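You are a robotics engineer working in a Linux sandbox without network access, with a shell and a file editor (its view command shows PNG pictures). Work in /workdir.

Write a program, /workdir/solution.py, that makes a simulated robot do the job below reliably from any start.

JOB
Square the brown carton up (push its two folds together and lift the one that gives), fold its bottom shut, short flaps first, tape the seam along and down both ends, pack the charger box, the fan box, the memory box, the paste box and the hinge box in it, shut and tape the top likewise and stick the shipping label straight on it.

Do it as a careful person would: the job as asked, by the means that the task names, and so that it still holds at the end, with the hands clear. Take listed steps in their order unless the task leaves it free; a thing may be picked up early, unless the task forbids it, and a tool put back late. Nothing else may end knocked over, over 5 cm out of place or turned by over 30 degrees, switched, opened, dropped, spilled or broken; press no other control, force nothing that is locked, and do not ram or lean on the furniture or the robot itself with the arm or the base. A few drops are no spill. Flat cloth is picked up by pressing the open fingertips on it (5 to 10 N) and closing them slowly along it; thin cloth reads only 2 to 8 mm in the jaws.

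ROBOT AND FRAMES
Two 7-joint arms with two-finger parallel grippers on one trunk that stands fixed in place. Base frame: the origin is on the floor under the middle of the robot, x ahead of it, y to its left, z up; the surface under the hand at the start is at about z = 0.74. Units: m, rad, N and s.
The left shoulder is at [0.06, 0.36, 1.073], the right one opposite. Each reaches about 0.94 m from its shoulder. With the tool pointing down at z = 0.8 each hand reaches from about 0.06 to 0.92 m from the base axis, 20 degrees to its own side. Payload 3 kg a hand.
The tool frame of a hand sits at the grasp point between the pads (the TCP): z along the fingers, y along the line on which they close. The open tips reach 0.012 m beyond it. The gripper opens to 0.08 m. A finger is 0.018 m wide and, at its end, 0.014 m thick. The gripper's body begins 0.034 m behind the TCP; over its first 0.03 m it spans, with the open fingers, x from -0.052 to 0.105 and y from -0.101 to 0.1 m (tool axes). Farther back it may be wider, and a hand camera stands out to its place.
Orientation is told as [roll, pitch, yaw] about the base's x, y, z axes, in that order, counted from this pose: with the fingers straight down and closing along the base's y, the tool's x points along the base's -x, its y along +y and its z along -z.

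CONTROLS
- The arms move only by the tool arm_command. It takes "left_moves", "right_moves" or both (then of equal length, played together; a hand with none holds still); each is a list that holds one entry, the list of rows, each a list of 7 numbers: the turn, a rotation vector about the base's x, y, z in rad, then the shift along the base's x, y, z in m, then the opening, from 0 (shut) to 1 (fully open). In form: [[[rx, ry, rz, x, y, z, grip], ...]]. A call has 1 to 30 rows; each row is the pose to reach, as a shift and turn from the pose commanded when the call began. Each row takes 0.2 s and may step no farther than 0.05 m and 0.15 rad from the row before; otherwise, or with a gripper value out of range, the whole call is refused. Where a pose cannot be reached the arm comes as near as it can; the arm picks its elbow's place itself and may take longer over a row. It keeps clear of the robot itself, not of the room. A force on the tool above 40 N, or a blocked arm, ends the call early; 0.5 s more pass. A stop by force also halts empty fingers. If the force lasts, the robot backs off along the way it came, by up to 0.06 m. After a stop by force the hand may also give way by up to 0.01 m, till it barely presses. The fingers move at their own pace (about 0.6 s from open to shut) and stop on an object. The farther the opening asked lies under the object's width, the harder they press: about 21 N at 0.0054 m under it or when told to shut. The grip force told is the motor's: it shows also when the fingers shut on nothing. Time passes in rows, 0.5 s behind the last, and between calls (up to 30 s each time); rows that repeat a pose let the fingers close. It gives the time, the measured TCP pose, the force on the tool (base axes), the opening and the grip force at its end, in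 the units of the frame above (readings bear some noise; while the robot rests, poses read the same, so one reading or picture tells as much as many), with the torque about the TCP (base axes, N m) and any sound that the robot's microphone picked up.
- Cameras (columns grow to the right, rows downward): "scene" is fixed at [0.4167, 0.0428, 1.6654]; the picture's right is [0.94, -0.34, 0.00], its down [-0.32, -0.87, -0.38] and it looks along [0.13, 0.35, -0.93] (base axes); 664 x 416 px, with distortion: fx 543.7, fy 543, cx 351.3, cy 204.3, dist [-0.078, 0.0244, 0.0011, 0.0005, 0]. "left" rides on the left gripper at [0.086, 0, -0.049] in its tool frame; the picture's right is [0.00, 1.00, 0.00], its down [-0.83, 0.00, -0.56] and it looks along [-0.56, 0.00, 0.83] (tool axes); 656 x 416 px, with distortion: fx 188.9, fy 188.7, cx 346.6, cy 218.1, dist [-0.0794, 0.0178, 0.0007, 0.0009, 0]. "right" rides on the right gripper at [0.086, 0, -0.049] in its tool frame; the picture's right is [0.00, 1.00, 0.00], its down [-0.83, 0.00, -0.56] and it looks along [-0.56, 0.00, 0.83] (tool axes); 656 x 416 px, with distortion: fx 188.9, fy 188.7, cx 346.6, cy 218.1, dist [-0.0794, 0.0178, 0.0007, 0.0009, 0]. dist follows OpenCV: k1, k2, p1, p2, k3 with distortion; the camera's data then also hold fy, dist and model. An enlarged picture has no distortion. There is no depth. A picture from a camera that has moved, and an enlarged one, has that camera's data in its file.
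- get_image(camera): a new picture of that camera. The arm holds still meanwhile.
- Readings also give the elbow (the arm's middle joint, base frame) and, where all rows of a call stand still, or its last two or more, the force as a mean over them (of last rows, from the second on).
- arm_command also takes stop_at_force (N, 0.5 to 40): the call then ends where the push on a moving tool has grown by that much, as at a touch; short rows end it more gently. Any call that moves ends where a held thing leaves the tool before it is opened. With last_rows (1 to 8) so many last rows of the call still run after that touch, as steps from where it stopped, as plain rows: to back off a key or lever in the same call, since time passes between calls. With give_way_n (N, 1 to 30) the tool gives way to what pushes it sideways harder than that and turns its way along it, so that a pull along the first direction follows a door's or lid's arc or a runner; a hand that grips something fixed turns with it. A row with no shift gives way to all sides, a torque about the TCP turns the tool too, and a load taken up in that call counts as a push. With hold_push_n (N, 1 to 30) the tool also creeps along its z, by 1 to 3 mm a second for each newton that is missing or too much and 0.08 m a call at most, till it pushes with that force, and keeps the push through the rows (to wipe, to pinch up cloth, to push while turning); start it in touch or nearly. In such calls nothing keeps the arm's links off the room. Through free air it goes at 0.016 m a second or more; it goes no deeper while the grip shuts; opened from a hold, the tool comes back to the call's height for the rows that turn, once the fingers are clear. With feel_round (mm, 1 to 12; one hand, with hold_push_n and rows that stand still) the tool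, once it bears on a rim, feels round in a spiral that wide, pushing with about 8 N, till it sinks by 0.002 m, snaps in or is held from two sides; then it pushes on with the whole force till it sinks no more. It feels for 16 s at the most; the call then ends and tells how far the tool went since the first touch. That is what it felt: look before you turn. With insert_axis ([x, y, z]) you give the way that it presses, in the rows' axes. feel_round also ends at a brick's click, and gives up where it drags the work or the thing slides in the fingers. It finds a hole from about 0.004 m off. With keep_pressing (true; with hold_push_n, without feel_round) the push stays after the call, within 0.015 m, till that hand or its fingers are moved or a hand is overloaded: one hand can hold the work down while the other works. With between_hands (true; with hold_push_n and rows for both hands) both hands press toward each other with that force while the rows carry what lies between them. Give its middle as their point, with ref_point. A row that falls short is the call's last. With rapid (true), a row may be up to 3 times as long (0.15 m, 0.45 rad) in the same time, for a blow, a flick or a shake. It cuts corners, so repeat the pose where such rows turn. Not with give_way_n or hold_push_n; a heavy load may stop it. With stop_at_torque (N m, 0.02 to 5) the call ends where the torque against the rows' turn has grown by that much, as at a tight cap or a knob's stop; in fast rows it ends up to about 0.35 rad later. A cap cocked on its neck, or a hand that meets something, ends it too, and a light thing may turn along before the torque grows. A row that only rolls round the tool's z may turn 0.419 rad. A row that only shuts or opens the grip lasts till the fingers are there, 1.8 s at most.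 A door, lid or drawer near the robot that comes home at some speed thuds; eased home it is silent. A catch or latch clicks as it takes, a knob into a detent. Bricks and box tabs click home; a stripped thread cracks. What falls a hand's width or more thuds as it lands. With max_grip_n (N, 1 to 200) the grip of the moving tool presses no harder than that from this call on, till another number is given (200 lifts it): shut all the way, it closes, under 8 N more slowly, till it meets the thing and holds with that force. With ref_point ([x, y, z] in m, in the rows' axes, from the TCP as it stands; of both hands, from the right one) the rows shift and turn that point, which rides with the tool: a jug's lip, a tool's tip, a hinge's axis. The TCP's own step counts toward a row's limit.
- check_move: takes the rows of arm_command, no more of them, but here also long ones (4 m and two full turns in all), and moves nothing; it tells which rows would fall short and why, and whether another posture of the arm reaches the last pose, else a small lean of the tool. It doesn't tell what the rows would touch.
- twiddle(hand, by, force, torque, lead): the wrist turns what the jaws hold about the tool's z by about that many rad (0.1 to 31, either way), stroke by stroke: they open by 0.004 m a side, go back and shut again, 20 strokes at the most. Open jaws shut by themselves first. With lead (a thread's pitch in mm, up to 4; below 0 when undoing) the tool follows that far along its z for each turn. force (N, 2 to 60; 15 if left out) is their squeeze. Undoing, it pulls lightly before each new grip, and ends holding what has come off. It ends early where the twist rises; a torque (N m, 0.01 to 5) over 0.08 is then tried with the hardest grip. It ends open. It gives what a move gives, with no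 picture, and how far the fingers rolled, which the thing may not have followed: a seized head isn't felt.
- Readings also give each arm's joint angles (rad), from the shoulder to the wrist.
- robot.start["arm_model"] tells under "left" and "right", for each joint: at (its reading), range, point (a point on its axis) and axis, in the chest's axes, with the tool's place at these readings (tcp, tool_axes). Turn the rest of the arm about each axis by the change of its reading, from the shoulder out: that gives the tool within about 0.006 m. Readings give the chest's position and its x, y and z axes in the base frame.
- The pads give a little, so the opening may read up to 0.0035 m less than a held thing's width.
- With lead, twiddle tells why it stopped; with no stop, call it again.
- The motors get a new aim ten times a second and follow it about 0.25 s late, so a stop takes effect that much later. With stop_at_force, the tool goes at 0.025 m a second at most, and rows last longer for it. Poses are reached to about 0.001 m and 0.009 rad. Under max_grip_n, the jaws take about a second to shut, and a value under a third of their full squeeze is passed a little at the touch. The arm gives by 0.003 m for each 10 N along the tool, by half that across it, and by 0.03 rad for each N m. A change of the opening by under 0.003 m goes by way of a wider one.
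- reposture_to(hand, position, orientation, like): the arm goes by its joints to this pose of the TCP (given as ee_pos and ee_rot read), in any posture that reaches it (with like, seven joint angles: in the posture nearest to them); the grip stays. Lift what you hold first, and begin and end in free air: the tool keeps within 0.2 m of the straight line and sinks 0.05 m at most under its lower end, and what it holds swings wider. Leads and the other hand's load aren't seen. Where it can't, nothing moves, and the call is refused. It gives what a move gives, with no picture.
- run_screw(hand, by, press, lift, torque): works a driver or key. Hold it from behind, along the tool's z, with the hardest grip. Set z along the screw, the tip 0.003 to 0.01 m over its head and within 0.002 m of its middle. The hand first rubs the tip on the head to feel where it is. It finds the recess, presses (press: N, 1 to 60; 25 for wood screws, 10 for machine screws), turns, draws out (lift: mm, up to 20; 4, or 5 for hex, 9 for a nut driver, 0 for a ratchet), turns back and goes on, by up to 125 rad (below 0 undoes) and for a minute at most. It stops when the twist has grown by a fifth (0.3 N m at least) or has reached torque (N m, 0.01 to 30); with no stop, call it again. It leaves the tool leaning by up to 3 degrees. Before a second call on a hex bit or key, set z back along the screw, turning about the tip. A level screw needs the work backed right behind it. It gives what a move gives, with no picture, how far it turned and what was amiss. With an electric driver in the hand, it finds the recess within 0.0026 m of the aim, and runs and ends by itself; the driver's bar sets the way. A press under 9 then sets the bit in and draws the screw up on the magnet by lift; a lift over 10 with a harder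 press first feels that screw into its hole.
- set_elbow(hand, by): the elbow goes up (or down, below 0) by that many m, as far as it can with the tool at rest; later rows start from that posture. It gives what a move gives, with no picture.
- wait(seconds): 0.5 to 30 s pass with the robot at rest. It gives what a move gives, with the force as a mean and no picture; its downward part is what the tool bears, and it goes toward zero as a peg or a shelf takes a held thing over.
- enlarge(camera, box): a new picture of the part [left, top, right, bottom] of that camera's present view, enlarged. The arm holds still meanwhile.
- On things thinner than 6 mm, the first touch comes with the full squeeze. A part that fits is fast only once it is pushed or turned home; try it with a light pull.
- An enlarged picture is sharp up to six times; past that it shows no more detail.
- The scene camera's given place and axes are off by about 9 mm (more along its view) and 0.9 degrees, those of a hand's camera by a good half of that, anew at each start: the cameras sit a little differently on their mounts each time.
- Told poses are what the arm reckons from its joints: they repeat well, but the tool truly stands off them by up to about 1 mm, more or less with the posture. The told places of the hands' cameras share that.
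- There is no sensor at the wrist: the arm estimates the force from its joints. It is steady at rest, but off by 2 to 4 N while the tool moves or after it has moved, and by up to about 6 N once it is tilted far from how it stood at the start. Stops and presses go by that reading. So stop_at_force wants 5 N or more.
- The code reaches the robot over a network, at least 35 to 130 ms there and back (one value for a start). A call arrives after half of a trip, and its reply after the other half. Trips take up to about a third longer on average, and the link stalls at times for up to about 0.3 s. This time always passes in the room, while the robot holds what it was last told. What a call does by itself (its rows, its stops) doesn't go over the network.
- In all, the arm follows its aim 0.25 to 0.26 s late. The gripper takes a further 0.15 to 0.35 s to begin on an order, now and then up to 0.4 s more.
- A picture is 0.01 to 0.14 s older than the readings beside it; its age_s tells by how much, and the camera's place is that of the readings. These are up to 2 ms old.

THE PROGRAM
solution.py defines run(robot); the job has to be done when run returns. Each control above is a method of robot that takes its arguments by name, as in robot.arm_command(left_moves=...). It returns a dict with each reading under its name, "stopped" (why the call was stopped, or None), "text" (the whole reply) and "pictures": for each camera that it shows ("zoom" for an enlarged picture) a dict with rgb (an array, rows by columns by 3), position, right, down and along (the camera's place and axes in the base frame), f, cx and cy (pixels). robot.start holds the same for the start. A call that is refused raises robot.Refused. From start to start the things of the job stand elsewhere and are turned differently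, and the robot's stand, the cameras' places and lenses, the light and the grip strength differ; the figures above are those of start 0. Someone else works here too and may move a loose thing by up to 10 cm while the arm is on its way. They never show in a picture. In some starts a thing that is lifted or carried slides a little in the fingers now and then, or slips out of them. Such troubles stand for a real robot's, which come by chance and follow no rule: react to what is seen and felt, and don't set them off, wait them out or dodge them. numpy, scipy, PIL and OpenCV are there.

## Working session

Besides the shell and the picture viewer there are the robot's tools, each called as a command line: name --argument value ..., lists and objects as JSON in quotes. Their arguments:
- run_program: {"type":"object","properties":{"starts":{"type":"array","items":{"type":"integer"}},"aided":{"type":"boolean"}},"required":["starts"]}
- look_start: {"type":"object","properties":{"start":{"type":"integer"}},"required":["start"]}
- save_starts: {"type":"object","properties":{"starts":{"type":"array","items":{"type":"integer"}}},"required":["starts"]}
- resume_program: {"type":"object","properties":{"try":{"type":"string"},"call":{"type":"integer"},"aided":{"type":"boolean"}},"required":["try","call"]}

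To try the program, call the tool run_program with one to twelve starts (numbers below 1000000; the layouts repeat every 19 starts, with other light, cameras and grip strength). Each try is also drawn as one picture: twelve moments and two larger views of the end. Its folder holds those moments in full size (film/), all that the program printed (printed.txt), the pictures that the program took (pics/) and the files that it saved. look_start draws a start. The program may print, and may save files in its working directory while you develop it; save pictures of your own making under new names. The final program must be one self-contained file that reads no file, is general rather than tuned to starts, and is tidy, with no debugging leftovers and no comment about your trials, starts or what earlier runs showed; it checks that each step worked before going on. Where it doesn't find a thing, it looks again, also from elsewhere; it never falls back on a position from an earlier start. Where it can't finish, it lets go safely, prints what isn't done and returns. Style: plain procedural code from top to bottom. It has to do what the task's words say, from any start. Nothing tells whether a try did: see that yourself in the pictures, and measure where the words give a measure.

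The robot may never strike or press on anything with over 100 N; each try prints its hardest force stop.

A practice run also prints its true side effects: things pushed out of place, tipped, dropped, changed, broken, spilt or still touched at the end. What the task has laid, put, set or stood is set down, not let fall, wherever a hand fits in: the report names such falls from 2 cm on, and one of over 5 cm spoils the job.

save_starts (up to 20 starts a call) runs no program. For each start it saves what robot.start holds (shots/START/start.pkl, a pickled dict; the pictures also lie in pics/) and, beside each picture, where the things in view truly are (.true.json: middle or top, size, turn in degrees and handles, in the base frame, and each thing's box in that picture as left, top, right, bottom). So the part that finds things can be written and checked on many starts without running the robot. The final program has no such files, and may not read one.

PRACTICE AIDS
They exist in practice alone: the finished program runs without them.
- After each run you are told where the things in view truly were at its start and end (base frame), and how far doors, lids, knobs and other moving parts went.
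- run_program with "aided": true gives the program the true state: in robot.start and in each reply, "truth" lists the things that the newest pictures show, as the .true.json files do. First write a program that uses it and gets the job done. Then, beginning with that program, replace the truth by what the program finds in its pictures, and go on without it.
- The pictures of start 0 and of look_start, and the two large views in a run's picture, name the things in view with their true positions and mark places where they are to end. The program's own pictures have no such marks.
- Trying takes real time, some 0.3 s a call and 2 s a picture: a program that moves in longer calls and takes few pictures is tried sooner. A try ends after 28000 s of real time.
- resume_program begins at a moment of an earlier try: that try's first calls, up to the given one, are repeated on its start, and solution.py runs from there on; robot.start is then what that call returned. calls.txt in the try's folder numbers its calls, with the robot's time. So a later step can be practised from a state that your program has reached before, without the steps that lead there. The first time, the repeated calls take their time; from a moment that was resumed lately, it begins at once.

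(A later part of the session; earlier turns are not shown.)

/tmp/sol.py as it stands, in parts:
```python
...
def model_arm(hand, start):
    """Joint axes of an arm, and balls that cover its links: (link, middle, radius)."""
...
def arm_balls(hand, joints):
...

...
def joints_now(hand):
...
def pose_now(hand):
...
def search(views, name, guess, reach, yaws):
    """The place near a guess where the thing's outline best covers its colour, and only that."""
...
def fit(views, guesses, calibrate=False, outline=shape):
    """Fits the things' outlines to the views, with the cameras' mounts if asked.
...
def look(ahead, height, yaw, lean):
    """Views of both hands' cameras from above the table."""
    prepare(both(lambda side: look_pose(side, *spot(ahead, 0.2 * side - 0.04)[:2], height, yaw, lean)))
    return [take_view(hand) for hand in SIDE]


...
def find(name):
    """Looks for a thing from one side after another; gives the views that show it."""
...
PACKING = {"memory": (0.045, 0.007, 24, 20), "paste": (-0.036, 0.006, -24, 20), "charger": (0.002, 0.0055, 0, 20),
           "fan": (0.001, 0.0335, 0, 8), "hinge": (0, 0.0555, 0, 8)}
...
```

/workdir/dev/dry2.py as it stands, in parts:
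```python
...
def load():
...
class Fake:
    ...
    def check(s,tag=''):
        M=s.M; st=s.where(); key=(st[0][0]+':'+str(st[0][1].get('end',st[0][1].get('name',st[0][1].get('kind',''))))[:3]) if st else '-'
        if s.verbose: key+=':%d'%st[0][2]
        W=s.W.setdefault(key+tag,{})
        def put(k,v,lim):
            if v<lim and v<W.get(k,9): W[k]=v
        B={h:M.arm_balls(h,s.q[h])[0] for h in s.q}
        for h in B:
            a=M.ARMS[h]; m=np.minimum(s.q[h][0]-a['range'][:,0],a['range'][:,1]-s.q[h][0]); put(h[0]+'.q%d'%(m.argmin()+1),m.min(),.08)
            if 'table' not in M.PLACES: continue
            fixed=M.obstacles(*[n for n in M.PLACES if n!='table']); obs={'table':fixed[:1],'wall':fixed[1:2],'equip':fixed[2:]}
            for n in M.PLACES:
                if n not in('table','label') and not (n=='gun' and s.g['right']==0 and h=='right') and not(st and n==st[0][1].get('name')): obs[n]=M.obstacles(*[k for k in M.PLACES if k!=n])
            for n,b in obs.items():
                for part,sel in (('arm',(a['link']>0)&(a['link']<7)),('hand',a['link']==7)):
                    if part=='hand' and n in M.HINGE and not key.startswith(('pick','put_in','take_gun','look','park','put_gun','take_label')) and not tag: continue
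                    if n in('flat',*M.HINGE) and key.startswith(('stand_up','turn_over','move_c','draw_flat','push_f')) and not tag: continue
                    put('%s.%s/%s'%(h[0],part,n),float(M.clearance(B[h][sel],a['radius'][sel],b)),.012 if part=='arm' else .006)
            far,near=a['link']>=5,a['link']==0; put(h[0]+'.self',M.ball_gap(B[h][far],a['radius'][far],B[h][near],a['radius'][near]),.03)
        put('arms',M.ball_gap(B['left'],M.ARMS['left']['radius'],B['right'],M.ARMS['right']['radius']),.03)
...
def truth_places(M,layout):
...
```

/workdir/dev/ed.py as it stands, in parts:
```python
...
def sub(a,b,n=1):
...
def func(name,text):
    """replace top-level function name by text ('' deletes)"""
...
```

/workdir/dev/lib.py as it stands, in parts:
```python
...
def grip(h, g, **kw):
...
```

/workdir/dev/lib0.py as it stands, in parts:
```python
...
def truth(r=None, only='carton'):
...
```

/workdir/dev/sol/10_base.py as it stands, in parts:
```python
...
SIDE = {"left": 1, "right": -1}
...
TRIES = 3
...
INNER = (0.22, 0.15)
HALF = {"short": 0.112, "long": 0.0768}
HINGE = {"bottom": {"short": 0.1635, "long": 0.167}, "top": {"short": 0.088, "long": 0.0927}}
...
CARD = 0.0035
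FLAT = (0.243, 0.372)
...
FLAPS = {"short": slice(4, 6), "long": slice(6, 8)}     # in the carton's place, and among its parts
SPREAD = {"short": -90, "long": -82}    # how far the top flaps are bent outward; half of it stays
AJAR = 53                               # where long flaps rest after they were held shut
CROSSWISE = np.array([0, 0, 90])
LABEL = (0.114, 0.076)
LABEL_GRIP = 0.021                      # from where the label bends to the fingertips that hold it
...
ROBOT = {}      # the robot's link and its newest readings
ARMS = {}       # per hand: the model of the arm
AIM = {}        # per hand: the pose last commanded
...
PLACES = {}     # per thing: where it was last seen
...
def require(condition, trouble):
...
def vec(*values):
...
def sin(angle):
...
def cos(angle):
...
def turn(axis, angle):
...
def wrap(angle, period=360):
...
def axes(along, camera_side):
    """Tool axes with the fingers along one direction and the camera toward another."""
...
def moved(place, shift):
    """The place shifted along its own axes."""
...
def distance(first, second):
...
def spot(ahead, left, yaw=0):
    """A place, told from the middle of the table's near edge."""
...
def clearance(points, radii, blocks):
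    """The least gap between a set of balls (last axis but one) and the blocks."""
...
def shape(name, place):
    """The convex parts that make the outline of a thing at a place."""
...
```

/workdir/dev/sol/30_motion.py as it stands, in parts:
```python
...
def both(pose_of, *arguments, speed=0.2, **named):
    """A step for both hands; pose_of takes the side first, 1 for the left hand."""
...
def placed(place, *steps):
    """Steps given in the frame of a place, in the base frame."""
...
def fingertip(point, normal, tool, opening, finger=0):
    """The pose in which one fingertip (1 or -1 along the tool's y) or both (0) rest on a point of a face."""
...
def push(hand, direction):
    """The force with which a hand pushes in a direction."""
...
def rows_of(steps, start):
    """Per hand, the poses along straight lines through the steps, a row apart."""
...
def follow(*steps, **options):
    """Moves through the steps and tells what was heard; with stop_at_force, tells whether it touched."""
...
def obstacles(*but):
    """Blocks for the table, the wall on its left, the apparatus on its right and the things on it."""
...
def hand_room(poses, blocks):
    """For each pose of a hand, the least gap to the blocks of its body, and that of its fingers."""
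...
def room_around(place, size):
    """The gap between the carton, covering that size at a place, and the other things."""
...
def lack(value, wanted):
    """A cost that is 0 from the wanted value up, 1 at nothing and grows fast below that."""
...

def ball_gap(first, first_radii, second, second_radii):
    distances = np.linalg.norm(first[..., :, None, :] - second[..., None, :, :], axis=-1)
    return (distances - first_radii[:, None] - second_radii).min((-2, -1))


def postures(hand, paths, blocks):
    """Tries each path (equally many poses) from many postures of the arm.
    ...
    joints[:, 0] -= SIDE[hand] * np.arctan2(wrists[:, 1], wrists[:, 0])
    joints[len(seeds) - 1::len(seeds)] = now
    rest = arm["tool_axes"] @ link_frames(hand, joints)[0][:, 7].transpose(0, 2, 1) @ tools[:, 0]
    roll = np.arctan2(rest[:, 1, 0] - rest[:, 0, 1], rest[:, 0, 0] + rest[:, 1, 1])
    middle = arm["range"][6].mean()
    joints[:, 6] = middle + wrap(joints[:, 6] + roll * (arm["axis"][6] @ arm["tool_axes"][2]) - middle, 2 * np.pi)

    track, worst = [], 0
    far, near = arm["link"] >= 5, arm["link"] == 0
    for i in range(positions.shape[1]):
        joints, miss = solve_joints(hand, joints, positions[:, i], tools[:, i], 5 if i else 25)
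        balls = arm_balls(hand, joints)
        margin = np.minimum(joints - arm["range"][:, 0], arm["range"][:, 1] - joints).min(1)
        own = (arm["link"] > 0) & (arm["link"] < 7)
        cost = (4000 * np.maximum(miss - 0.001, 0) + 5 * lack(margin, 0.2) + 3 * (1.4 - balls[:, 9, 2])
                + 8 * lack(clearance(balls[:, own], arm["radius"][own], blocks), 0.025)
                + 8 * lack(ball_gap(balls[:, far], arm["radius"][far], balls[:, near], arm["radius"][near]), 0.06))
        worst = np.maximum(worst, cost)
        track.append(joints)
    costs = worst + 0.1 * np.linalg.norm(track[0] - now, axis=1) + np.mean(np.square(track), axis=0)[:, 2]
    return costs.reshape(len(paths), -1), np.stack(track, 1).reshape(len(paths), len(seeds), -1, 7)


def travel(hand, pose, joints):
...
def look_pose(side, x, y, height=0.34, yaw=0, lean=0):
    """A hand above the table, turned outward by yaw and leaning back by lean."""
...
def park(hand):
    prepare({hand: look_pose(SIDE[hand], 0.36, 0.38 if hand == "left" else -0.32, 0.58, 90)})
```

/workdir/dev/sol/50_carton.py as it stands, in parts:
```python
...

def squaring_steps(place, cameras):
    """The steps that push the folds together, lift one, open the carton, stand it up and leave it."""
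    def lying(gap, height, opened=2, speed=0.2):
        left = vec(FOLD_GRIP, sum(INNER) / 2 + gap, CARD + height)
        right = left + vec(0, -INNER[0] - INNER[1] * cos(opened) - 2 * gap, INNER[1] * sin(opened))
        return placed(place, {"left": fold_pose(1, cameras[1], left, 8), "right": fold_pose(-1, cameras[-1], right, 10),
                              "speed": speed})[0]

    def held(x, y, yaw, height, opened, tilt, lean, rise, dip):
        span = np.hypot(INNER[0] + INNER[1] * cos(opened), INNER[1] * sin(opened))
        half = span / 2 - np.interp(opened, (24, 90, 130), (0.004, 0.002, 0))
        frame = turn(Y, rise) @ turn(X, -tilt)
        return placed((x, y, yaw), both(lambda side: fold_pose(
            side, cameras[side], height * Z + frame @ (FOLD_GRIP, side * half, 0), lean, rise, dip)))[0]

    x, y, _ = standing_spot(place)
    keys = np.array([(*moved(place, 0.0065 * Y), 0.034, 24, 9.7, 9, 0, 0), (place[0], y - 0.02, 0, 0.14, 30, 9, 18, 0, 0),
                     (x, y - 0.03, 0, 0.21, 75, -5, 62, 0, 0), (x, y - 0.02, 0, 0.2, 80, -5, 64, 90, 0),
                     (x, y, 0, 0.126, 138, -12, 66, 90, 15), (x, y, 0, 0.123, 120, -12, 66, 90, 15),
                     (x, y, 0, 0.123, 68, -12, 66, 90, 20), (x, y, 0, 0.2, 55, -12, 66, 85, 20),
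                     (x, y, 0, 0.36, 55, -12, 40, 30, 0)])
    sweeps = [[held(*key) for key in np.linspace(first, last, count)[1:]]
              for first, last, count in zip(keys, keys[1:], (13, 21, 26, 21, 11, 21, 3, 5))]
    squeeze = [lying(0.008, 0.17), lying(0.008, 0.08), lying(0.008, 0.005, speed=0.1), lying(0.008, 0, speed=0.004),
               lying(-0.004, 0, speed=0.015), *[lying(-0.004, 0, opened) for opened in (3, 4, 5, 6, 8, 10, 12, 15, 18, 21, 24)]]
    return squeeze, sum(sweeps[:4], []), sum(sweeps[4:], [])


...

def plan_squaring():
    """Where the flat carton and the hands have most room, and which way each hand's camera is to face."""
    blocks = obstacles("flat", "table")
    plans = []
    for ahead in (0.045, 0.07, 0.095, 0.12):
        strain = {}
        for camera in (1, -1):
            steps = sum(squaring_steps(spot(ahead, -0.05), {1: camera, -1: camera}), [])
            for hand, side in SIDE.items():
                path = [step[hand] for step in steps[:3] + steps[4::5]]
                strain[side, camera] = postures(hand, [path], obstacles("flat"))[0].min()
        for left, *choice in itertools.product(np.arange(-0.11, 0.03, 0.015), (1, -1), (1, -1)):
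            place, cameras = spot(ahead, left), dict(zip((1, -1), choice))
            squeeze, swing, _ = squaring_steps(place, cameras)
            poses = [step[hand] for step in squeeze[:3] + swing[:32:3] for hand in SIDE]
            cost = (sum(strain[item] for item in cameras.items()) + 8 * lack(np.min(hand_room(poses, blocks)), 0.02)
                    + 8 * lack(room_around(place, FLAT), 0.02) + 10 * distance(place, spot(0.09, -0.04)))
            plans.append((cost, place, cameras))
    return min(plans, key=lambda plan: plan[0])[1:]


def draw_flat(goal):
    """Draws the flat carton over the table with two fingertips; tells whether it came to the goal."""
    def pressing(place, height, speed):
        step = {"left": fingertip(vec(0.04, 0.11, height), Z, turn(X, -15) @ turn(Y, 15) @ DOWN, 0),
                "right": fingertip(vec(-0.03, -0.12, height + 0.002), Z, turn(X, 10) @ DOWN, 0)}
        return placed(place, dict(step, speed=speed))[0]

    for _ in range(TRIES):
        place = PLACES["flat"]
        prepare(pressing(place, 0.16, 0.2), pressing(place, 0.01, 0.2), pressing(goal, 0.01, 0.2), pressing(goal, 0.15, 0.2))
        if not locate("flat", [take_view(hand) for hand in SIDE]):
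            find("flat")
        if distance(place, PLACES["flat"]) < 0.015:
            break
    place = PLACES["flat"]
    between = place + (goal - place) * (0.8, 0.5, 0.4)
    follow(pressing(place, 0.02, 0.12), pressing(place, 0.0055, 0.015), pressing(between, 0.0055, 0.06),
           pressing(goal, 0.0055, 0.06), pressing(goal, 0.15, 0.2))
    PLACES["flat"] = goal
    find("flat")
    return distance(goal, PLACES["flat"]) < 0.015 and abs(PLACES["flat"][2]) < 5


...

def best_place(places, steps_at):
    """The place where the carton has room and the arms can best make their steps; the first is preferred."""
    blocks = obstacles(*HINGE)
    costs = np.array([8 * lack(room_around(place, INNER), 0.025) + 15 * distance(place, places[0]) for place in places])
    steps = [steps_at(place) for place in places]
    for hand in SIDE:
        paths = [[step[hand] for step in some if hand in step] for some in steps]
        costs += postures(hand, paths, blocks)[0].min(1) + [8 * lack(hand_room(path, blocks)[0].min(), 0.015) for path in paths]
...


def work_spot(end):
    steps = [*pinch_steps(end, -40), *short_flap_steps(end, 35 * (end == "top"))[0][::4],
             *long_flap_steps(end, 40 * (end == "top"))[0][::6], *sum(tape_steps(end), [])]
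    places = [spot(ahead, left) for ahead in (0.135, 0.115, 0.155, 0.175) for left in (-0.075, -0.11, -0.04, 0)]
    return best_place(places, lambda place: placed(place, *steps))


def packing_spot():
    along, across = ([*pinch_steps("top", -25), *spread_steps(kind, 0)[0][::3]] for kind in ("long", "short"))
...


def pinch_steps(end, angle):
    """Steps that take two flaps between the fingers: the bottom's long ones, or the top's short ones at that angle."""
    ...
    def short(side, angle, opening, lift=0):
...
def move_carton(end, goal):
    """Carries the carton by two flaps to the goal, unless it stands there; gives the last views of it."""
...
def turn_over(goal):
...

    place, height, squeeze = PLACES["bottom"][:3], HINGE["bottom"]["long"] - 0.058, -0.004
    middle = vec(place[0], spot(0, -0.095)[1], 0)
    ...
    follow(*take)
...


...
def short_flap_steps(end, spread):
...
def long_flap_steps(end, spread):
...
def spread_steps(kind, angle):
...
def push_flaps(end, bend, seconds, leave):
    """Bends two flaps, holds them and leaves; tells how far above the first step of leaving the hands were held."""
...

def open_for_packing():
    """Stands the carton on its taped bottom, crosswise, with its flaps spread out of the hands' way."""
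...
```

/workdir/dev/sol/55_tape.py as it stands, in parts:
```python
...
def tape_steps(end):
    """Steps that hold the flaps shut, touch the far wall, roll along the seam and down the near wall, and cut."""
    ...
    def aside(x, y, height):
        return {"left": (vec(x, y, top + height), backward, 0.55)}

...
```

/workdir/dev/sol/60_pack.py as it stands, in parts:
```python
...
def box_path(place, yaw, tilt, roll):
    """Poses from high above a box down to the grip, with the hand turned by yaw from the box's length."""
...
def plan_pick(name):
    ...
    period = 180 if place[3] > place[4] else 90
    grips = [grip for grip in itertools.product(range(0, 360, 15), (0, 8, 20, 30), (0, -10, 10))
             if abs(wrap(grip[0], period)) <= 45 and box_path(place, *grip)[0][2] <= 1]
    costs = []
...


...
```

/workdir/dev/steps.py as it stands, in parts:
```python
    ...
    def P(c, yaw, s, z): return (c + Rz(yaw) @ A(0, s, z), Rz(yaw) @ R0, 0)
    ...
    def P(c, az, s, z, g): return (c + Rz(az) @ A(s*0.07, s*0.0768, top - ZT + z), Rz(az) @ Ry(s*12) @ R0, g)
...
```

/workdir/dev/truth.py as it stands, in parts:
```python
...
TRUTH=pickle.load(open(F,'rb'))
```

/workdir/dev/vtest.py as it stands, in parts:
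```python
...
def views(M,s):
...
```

```bash
cd /workdir && python3 - <<'EOF'
import sys; sys.path.insert(0,'dev')
from ed import *
func('prepare','''
def best_pair(options):
    """From each arm's costs and tracks of joint angles, the two tracks that go best together, and their cost."""
    costs, tracks, balls = {}, {}, {}
    for hand, (cost, track) in options.items():
        best = np.argsort(cost)[:6]
        costs[hand], tracks[hand] = cost[best], track[best]
        balls[hand] = arm_balls(hand, track[best].reshape(-1, 7)).reshape(len(best), track.shape[1], -1, 3)
    gaps = ball_gap(balls["left"][:, None], ARMS["left"]["radius"], balls["right"], ARMS["right"]["radius"])
    total = costs["left"][:, None] + costs["right"] + 6 * lack(gaps - 0.015, 0.05).max(2)
    left, right = np.unravel_index(total.argmin(), total.shape)
    return {"left": tracks["left"][left], "right": tracks["right"][right]}, total.min()


def prepare(*steps, but=()):
    """Brings the hands to the first step, in the postures that suit all the steps best."""
    rows = rows_of([dict(step, speed=0.2) for step in steps], {**AIM, **steps[0]})
    options = {hand: (np.zeros(1), joints_now(hand)[None]) for hand in SIDE}
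    for hand, poses in rows.items():
        (cost,), (track,) = postures(hand, [poses[:-1:2] + poses[-1:]], obstacles(*but))
        way = joints_now(hand) + np.linspace(0.15, 0.85, 6)[:, None, None] * (track[:, 0] - joints_now(hand))
        room = clearance(arm_balls(hand, way.reshape(-1, 7)), ARMS[hand]["radius"], obstacles()).reshape(6, -1).min(0)
        options[hand] = cost + 4 * lack(room, 0.025), track
    tracks, _ = best_pair(options)

    # The hand that gives room goes first.
    waiting = sorted(rows, key=lambda hand: SIDE[hand] * (AIM[hand][0][1] - steps[0][hand][0][1]))
    for hand in 2 * waiting:
        if hand in waiting and np.abs(tracks[hand][0] - joints_now(hand)).max() > 0.15:
            try:
                travel(hand, steps[0][hand], tracks[hand][0])
            except ROBOT["link"].Refused:
                continue
        waiting = [other for other in waiting if other != hand]
    require(not waiting, "an arm finds no way to its next pose")
    follow(dict(steps[0], speed=0.2))


def effort(trials, *but):
    """For each list of (equally many) steps, a cost that grows as the arms get cramped or near to things."""
    blocks, options, costs = obstacles(*but), {}, 0
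    for hand in SIDE:
        paths = []
        for steps in trials:
            path = [next(step[hand] for step in steps if hand in step)]
            for step in steps[1:]:
                path.append(step.get(hand, path[-1]))
            paths.append(path)
        options[hand] = postures(hand, paths, blocks)
        costs = costs + vec(*[8 * lack(hand_room(path, blocks)[0].min(), 0.018) for path in paths])
    return costs + [best_pair({hand: (cost[i], track[i]) for hand, (cost, track) in options.items()})[1]
                    for i in range(len(trials))]
''')
func('ball_gap','''
def ball_gap(first, first_radii, second, second_radii):
    squares = np.sum(first ** 2, -1)[..., None] + np.sum(second ** 2, -1)[..., None, :] - 2 * first @ second.swapaxes(-1, -2)
    return (np.sqrt(np.maximum(squares, 0)) - first_radii[:, None] - second_radii).min((-2, -1))
''')
func('best_place','''
def best_place(places, *stages):
    """The place where the carton has room and the arms can best make the stages' steps; the first is preferred."""
    costs = np.array([8 * lack(room_around(place, INNER), 0.03) + 15 * distance(place, places[0])
                      + 0.03 * abs(place[2] - places[0][2]) for place in places])
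    for steps in stages:
        costs += effort([placed(place, *steps) for place in places], *HINGE) / 2
    return places[costs.argmin()]
''')
func('work_spot','''
def work_spot(end):
    spread = 38 * (end == "top")
    places = [spot(*place) for place in itertools.product((0.14, 0.115, 0.17), (-0.075, -0.11, -0.035), (0, 15))]
    return best_place(places, pinch_steps(end, -30)[:2] + short_flap_steps(end, spread)[0][1::4],
                      long_flap_steps(end, spread)[0][1::8], sum(tape_steps(end), [])[1::2])
''')
func('packing_spot','')
func('turn_over','''
def clasping(place, height, angle, lean, gap, speed=0.2):
    """Both hands with their open fingertips that far from the long walls of the carton, which is turned by angle."""
    return placed(place, both(lambda side: fingertip(
        vec(0, side * (HALF["long"] + CARD / 2 + gap), height), side * Y,
        turn(Y, angle) @ axes(-vec(0, side * cos(lean), sin(lean)), -Z), 1), speed=speed))[0]


def turn_over(goal):
    """Takes the carton between both hands by its long walls and sets it down on its bottom."""
    place, height, squeeze = PLACES["bottom"][:3], HINGE["bottom"]["long"] - 0.058, -0.004
    middle = vec(place[0], spot(0, -0.115)[1], 0)
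    quarters = (0.25, 0.5, 0.75, 1)
    take = [clasping(place, height + 0.14, 0, 40, 0.06), clasping(place, height + 0.02, 0, 20, 0.02),
            clasping(place, height, 0, 20, 0.01), clasping(place, height, 0, 20, squeeze, 0.015)]
    swing = [clasping(place, height + 0.04, 0, 16, squeeze),
             *[clasping(place + k * (middle - place), 0.15 + 0.05 * k, 0, 16 - 16 * k * k, squeeze) for k in quarters],
             *[clasping(middle, 0.2, 180 * k, 0, squeeze) for k in quarters],
             *[clasping(middle + k * (goal - middle), 0.2 - 0.13 * k, 180, -28 * k, squeeze) for k in quarters],
             clasping(goal, 0.06, 180, -28, squeeze, 0.015), clasping(goal, 0.06, 180, -28, 0.008, 0.02),
             clasping(goal, 0.1, 180, -34, 0.025), clasping(goal, 0.26, 180, -60, 0.05)]
    prepare(*take, *swing, but=["bottom"])
    follow(*take)
    if push("left", -Y) + push("right", Y) < 6:
        follow(*take[::-1])
    else:
        follow(*swing)
        PLACES["top"] = vec(*goal, -PLACES.pop("bottom")[3], 0, 0, 0, 0)
''')
func('clasping','''
def clasp_step(height, angle, lean, gap, speed=0.2):
    """Both hands with their open fingertips that far from the long walls of the carton, which is turned by angle."""
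    return both(lambda side: fingertip(vec(0, side * (HALF["long"] + CARD / 2 + gap), height), side * Y,
                                       turn(Y, angle) @ axes(-vec(0, side * cos(lean), sin(lean)), -Z), 1), speed=speed)
''')
sub('''    place, height, squeeze = PLACES["bottom"][:3]''','''    def clasping(place, *arguments):
        return placed(place, clasp_step(*arguments))[0]

    place, height, squeeze = PLACES["bottom"][:3]''')
func('open_for_packing','''
def spread_flaps(kind):
    bend, leave = spread_steps(kind, PLACES["top"][FLAPS[kind]].max())
    push_flaps("top", bend, 1, leave)
    PLACES["top"][FLAPS[kind]] = SPREAD[kind] / 2


def open_for_packing():
    """Stands the carton on its taped bottom, crosswise, with its flaps spread out of the hands' way."""
    places = list(itertools.product((0.085, 0.1, 0.12), (-0.03, -0.055, -0.08, -0.01)))
    pinch = pinch_steps("top", -22)
    goal = best_place([spot(*place) for place in places], [clasp_step(0.06, 180, -28, 0.01)],
                      spread_steps("long", 0)[0][::3], pinch)
    for _ in range(TRIES):
        if "bottom" in PLACES:
            find("bottom")
            turn_over(goal)
    require("top" in PLACES, "the carton cannot be held")
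    find("top")
    spread_flaps("long")
    move_carton("top", best_place([spot(*place, 90) for place in places], pinch + spread_steps("short", 0)[0][::3]))
    spread_flaps("short")
''')
sub('CROSSWISE = np.array([0, 0, 90])\n','')
sub('def squaring_steps(place, cameras):','def squaring_steps(place, cameras, fine=True):')
sub('np.linspace(first, last, count)[1:]','np.linspace(first, last, count if fine else 2)[1:]')
func('plan_squaring','''
def plan_squaring():
    """Where the flat carton and the hands have most room, and which way each hand's camera is to face."""
    places = [spot(*place) for place in itertools.product((0.05, 0.08, 0.11), np.arange(-0.1, 0.03, 0.02), (0, -12))]
    costs = np.array([8 * lack(room_around(place, FLAT), 0.02) + 10 * distance(place, spot(0.08, -0.04))
                      + 0.04 * abs(place[2]) for place in places])
    blocks, strain = obstacles("flat"), {}
    for camera in (1, -1):
        trials = [squaring_steps(place, {1: camera, -1: camera}, fine=False) for place in places]
        for hand, side in SIDE.items():
            paths = [[step[hand] for step in squeeze[:3] + swing + leave] for squeeze, swing, leave in trials]
            strain[side, camera] = postures(hand, paths, blocks)[0].min(1) + [
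                8 * lack(hand_room(path, blocks)[0].min(), 0.018) for path in paths]
    best = np.argmin(costs + sum(np.minimum(strain[side, 1], strain[side, -1]) for side in (1, -1)))
    return places[best], {side: min((1, -1), key=lambda camera: strain[side, camera][best]) for side in (1, -1)}
''')
sub('abs(PLACES["flat"][2]) < 5','abs(PLACES["flat"][2] - goal[2]) < 5')
sub('vec(0.04, 0.11, height)','vec(0.04, 0.085, height)'); sub('vec(-0.03, -0.12, height','vec(-0.03, -0.135, height')
sub('''        return {"left": (vec(x, y, top + height), backward, 0.55)}''','''        return {"left": (vec(x, y, top + height), turn(Y, 130 * y - 5) @ backward, 0.55)}''')
sub('''    prepare({hand: look_pose(SIDE[hand], 0.36, 0.38 if hand == "left" else -0.32, 0.58, 90)})''','''    prepare({hand: look_pose(1, 0.5, 0.38, 0.68, 90) if hand == "left" else look_pose(-1, 0.42, -0.32, 0.45, 90)})''')
sub('''itertools.product(range(0, 360, 15), (0, 8, 20, 30), (0, -10, 10))
             if abs(wrap(grip[0], period)) <= 45 and box_path(place, *grip)[0][2] <= 1]''','''itertools.product(range(0, 360, 15), (-16, -4, 8, 20, 32), (0, -10, 10, -20, 20))
             if abs(wrap(grip[0], period)) <= 45 and box_path(place, *grip)[0][2] <= 1
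             and abs(grip[1] - PACKING[name][3]) < 26 and abs(grip[2] - PACKING[name][2]) < 26]''')
EOF
cat > /tmp/lf.py <<'EOF'
import sys; sys.path.insert(0,'/workdir/dev'); sys.argv=['x','13']
from dry2 import *
import vtest
def f(s):
    M=load(); V=vtest.views(M,s); M.PLACES.update(truth_places(M,s)); p=M.search(V,'leaflet',M.spot(.45,0),.12,np.arange(-12,13,3)); p,q=M.fit(V,{'leaflet':p})['leaflet']; print(s,p-M.spot(0,0),q); return tuple(M.moved(p,(.0965,0,0)))
with Pool(2) as P: L=P.map(f,range(12))
for s,l in enumerate(L): TRUTH[s].setdefault('leaflet',l)
pickle.dump(TRUTH,open('/workdir/dev/truth.pkl','wb'))
EOF
python3 /tmp/lf.py
cat > dev/dry_stubs.py <<'EOF'
_bp=best_place; _ps=plan_squaring; _pl=plan_label; _pp=plan_pick; _o=[]
def _rel(p): return '(%.3f,%.3f,%d)'%tuple(p-spot(0,0))
def best_place(*a): p=_bp(*a); _o.append(_rel(p)); return p
def plan_squaring(): p=_ps(); _o.append(_rel(p[0])+'%+d%+d'%tuple(p[1].values())); return p
def plan_pick(n,*a): p=_pp(n,*a); _o.append('%s:%s%d,%d,%d'%(n[0],p[0][0],*p[1][:3])); return p
def plan_label(): p=_pl(); print('  '+' '.join(_o[:5])); print('  '+' '.join(_o[5:])+' '+str(p)); return p
EOF
time HIDE=put_in,take_gun,put_gun,look:~ python3 dev/dry2.py 0,3,5,7,12,17,13,11 | sed 's/: [0-9]* calls.*cpu//'
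```

```text
2 [0.5 0.1 0.5] 0.3333333333333333
3 [ 0.5  0.1 -3.2] 0.47474747474747475
6 [0.5 0.  1.2] 0.4475806451612903
7 [ 0.5  0.  -3.3] 0.43661971830985913
10 [0.5 0.  1. ] 0.5929203539823009
11 [ 0.4 -0.   0.2] 0.4485981308411215
== 0 23
  turn_over:: r.hand/gun -23
  take_label:: l.q5 54
  (0.080,-0.060,-12)-1+1 (0.140,-0.075,15) (0.085,-0.055,0) (0.085,-0.030,90) m:l180,8,0
  p:l225,8,0 c:l0,8,0 f:l90,8,0 h:l0,8,0 (0.115,-0.110,0) ('left', 50, 0, -1)
== 3 17
  look:~: l.hand/wall -1
  move_carton:top~: arms 17
Stopped: no hand reaches the hinge box. Not done: packing the hinge box, folding the top, taping the top, sticking the label on.
== 5 21
  stand_up:: l.hand/feeder -16 l.q4 31
  run_tape:bot: r.q4 62
  turn_over:: r.hand/gun -0
  push_flaps:top: l.q4 69
  pick:mem: l.hand/top 1
  run_tape:top: l.q4 57 r.q5 76
  take_label:~: arms -22
  take_label:: arms -27
  stick_label:~: arms 23
  (0.110,-0.020,-12)-1+1 (0.170,-0.110,0) (0.120,-0.055,0) (0.120,-0.030,90) m:l150,32,0
  p:l225,-4,0 c:l195,8,0 f:l180,8,0 h:l180,8,0 (0.170,-0.075,0) ('right', 40, 20, -1)
== 7 22
  run_tape:top: r.q4 26
  take_label:~: arms -25
  take_label:: arms -30
  (0.050,-0.060,-12)-1+1 (0.140,-0.075,0) (0.085,-0.055,0) (0.085,-0.030,90) m:l180,8,0
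  p:l225,-4,0 c:l0,20,0 f:l0,8,0 h:l150,20,0 (0.140,-0.075,0) ('right', 40, 20, -1)
== 12 22
  look:~: l.hand/wall -13
  stand_up:: l.q4 50
  run_tape:bot: r.q4 53
  turn_over:: r.hand/gun -23
  pick:mem: l.hand/top 4
  take_label:~: arms 3
  take_label:: arms -0
  (0.080,-0.100,-12)-1+1 (0.140,-0.075,15) (0.100,-0.055,0) (0.120,-0.030,90) m:l210,32,0
  p:l180,8,0 c:l345,8,0 f:l90,8,0 h:r0,-4,0 (0.140,-0.075,0) ('right', 40, 20, -1)
== 17 23
  look:~: l.hand/wall 3
  look SHORT: right 4
  turn_over:: r.hand/gun 2
  pick:hin: r.arm/top -12
  push_flaps SHORT: left 8
  run_tape SHORT: right 7
  (0.050,-0.080,-12)+1+1 (0.115,-0.075,15) (0.085,-0.055,0) (0.085,-0.030,90) m:l180,-4,0
  p:l0,-4,0 c:l210,20,0 f:l0,8,0 h:r195,20,0 (0.140,-0.075,15) ('left', 40, 40, 1)
== 13 23
  stand_up:~: l.q4 75
  stand_up:: l.q4 61
  move_carton:top~: arms 17
  run_tape:top: r.q4 26
  take_label:~: l.q4 66
  take_label:: l.q4 66
  (0.050,-0.020,0)+1+1 (0.140,-0.075,0) (0.085,-0.030,0) (0.085,-0.030,90) m:l30,8,0
  p:l0,-4,0 c:l0,8,0 f:l0,8,0 h:l180,8,0 (0.140,-0.075,0) ('left', 40, 40, 1)
== 11 23
  (0.080,0.000,0)+1+1 (0.115,-0.075,0) (0.085,-0.055,0) (0.085,-0.030,90) m:l30,-4,0
  p:l0,8,0 c:l30,20,0 f:l0,8,0 h:r195,8,0 (0.140,-0.110,0) ('left', 50, 20, -1)
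real	1m31.369s
user	2m51.924s
sys	0m2.186s
```

```bash
cd /workdir && python3 - <<'EOF'
import sys; sys.path.insert(0,'dev')
from ed import *
sub('''    far, near = arm["link"] >= 5, arm["link"] == 0
''','''    outer, own = arm["link"] >= 5, (arm["link"] > 0) & (arm["link"] < 7)
    columns = [np.concatenate([each[key][each["link"] == 0] for each in ARMS.values()]) for key in ("middle", "radius")]
''')
sub('''        own = (arm["link"] > 0) & (arm["link"] < 7)
''','')
sub('''ball_gap(balls[:, far], arm["radius"][far], balls[:, near], arm["radius"][near]), 0.06))''','''ball_gap(balls[:, outer], arm["radius"][outer], *columns), 0.06))''')
sub('count if fine else 2','count if fine else 4')
sub('''    return best_place(places, pinch_steps(end, -30)[:2] + short_flap_steps(end, spread)[0][1::4],
                      long_flap_steps(end, spread)[0][1::8], sum(tape_steps(end), [])[1::2])''','''    short = short_flap_steps(end, spread)[0]
    return best_place(places, short[:2] + short[5::4], long_flap_steps(end, spread)[0][1::8], sum(tape_steps(end), [])[::2],
                      pinch_steps(end, -30) if end == "top" else [clasp_step(0.11, 0, 20, 0.02)])''')
sub('''    prepare(both(lambda side: look_pose(side, *spot(ahead, 0.2 * side - 0.04)[:2], height, yaw, lean)))''','''    x, y, _ = spot(ahead, -0.04)
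    prepare(both(lambda side: look_pose(side, min(x, 0.64), y + 0.2 * side, height, yaw, lean)))''')
EOF
cat > /tmp/pp.py <<'EOF'
import sys; sys.path.insert(0,'/workdir/dev'); L=int(sys.argv[1]); name=sys.argv[2]; sys.argv=['x','13']
from dry2 import *
import itertools
M=load(); R=Fake(M,L,False); M.ROBOT.update(R.start,link=R)
for h in M.SIDE: M.model_arm(h,R.start); M.AIM[h]=(*M.pose_now(h),1.)
P=M.PLACES; P.update(truth_places(M,L)); del P['flat']; P['top']=M.vec(*M.spot(.085,-.03,90),0,-45,-45,-41,-41)
for n in M.PACKING:
    if n==name: break
    del P[n]
np.set_printoptions(precision=3); print(P[name],P['leaflet']); np.set_printoptions(precision=2)
G=[g for g in itertools.product(range(0,360,15),(-28,-16,-4,8,20,32,44),(0,-10,10,-20,20)) if abs(M.wrap(g[0],180))<=45]
b=M.obstacles(name); paths=[M.box_path(P[name],*g) for g in G]; hr=np.array([[x.min() for x in M.hand_room(p,b)] for p in paths])
c,t=M.postures('right',[p[::2] for p in paths],b); tot=c.min(1)+8*M.lack(hr[:,0],.015)
for i in np.argsort(tot)[:10]: print(G[i],'%.1f'%c[i].min(),hr[i]*1000,t[i,c[i].argmin(),-1])
EOF
python3 /tmp/pp.py 3 hinge; python3 /tmp/pp.py 17 hinge
```

```text
[   0.87    -0.048 -116.       0.075    0.034    0.024] [ 0.851  0.249 -3.163]
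(15, 32, 20) 1.3 [21.13  0.92] [0.33 1.39 0.04 0.77 0.63 0.49 1.5 ]
(0, 44, 10) 1.3 [15.22  7.02] [0.3  1.38 0.1  0.81 0.88 0.45 1.53]
(0, 32, 20) 1.3 [20.66  1.92] [ 0.43  1.36 -0.09  0.86  0.63  0.33  1.82]
(0, 44, 20) 1.3 [13.87  2.06] [0.3  1.36 0.17 0.87 0.9  0.25 1.35]
(345, 44, 10) 1.3 [15.22  6.51] [ 0.45  1.37 -0.1   0.86  1.08  0.28  1.73]
(135, -28, 10) 1.3 [13.82  4.55] [ 0.32  1.4   0.09  0.74  0.15  0.51 -0.09]
(165, -28, -10) 1.3 [13.82  6.37] [ 0.33  1.39  0.06  0.77  0.1   0.48 -0.64]
(15, 44, 20) 1.3 [13.87  1.06] [0.28 1.41 0.11 0.75 0.95 0.55 1.16]
(150, -28, 0) 1.3 [13.96 12.18] [ 0.33  1.42  0.07  0.71  0.11  0.55 -0.35]
(0, 44, 0) 1.4 [15.3  12.32] [0.3  1.47 0.04 0.62 0.86 0.68 1.72]
[ 0.827 -0.002  1.     0.075  0.034  0.024] [0.905 0.14  0.   ]
(15, -16, 20) 1.2 [26.79  1.1 ] [ 0.39  1.37  0.01  0.73  0.43  0.76 -0.11]
(345, -4, 20) 1.4 [29.15  1.51] [ 0.44  1.51 -0.17  0.46  0.48  0.94  0.47]
(210, 20, -20) 1.7 [26.3  -0.42] [ 0.21  1.46  0.46  0.64 -0.04  0.81 -3.39]
(135, -4, -20) 1.8 [15.2  -2.07] [ 0.56  1.44 -0.41  0.63  0.75  0.87 -2.25]
(195, 20, -20) 1.9 [23.63  1.02] [ 0.56  1.34 -0.31  0.84  0.87  0.7  -3.41]
(315, 8, 20) 2.2 [17.46 -2.23] [0.35 1.51 0.15 0.47 0.16 0.92 1.  ]
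(30, -28, 20) 1.2 [ 9.33 -0.51] [ 0.36  1.29  0.09  0.91  0.6   0.57 -0.54]
(165, 8, -20) 2.5 [21.43  1.35] [ 0.58  1.4  -0.39  0.72  0.76  0.8  -2.77]
(45, -28, 20) 1.3 [ 8.5  -2.66] [ 0.32  1.43  0.12  0.63  0.53  0.84 -0.71]
(210, 20, -10) 3.0 [37.97  5.74] [ 0.48  1.37 -0.17  0.74  0.52  0.75 -3.51]
```

```bash
cd /workdir && ls && ls dev dev/sol && wc -l dev/sol/*.py
```

```text
__pycache__
dev
pics
runs
shots
solution.py
start0
v
dev:
d.sh
dry.py
dry2.py
dry_stubs.py
ed.py
exp.py
exp_label.py
exp_pack.py
exp_packT.py
exp_survey.py
exp_tape019.py
fitik.py
geo.py
kin.py
last.sh
lib.py
lib0.py
mk.sh
mont.py
sol
steps.py
tail.py
truth.pkl
truth.py
vtest.py

dev/sol:
10_base.py
20_arm.py
30_motion.py
40_vision.py
45_find.py
50_carton.py
55_tape.py
60_pack.py
70_label.py
90_run.py
  169 dev/sol/10_base.py
   78 dev/sol/20_arm.py
  229 dev/sol/30_motion.py
  212 dev/sol/40_vision.py
   71 dev/sol/45_find.py
  297 dev/sol/50_carton.py
  100 dev/sol/55_tape.py
   98 dev/sol/60_pack.py
   87 dev/sol/70_label.py
   39 dev/sol/90_run.py
 1380 total
```

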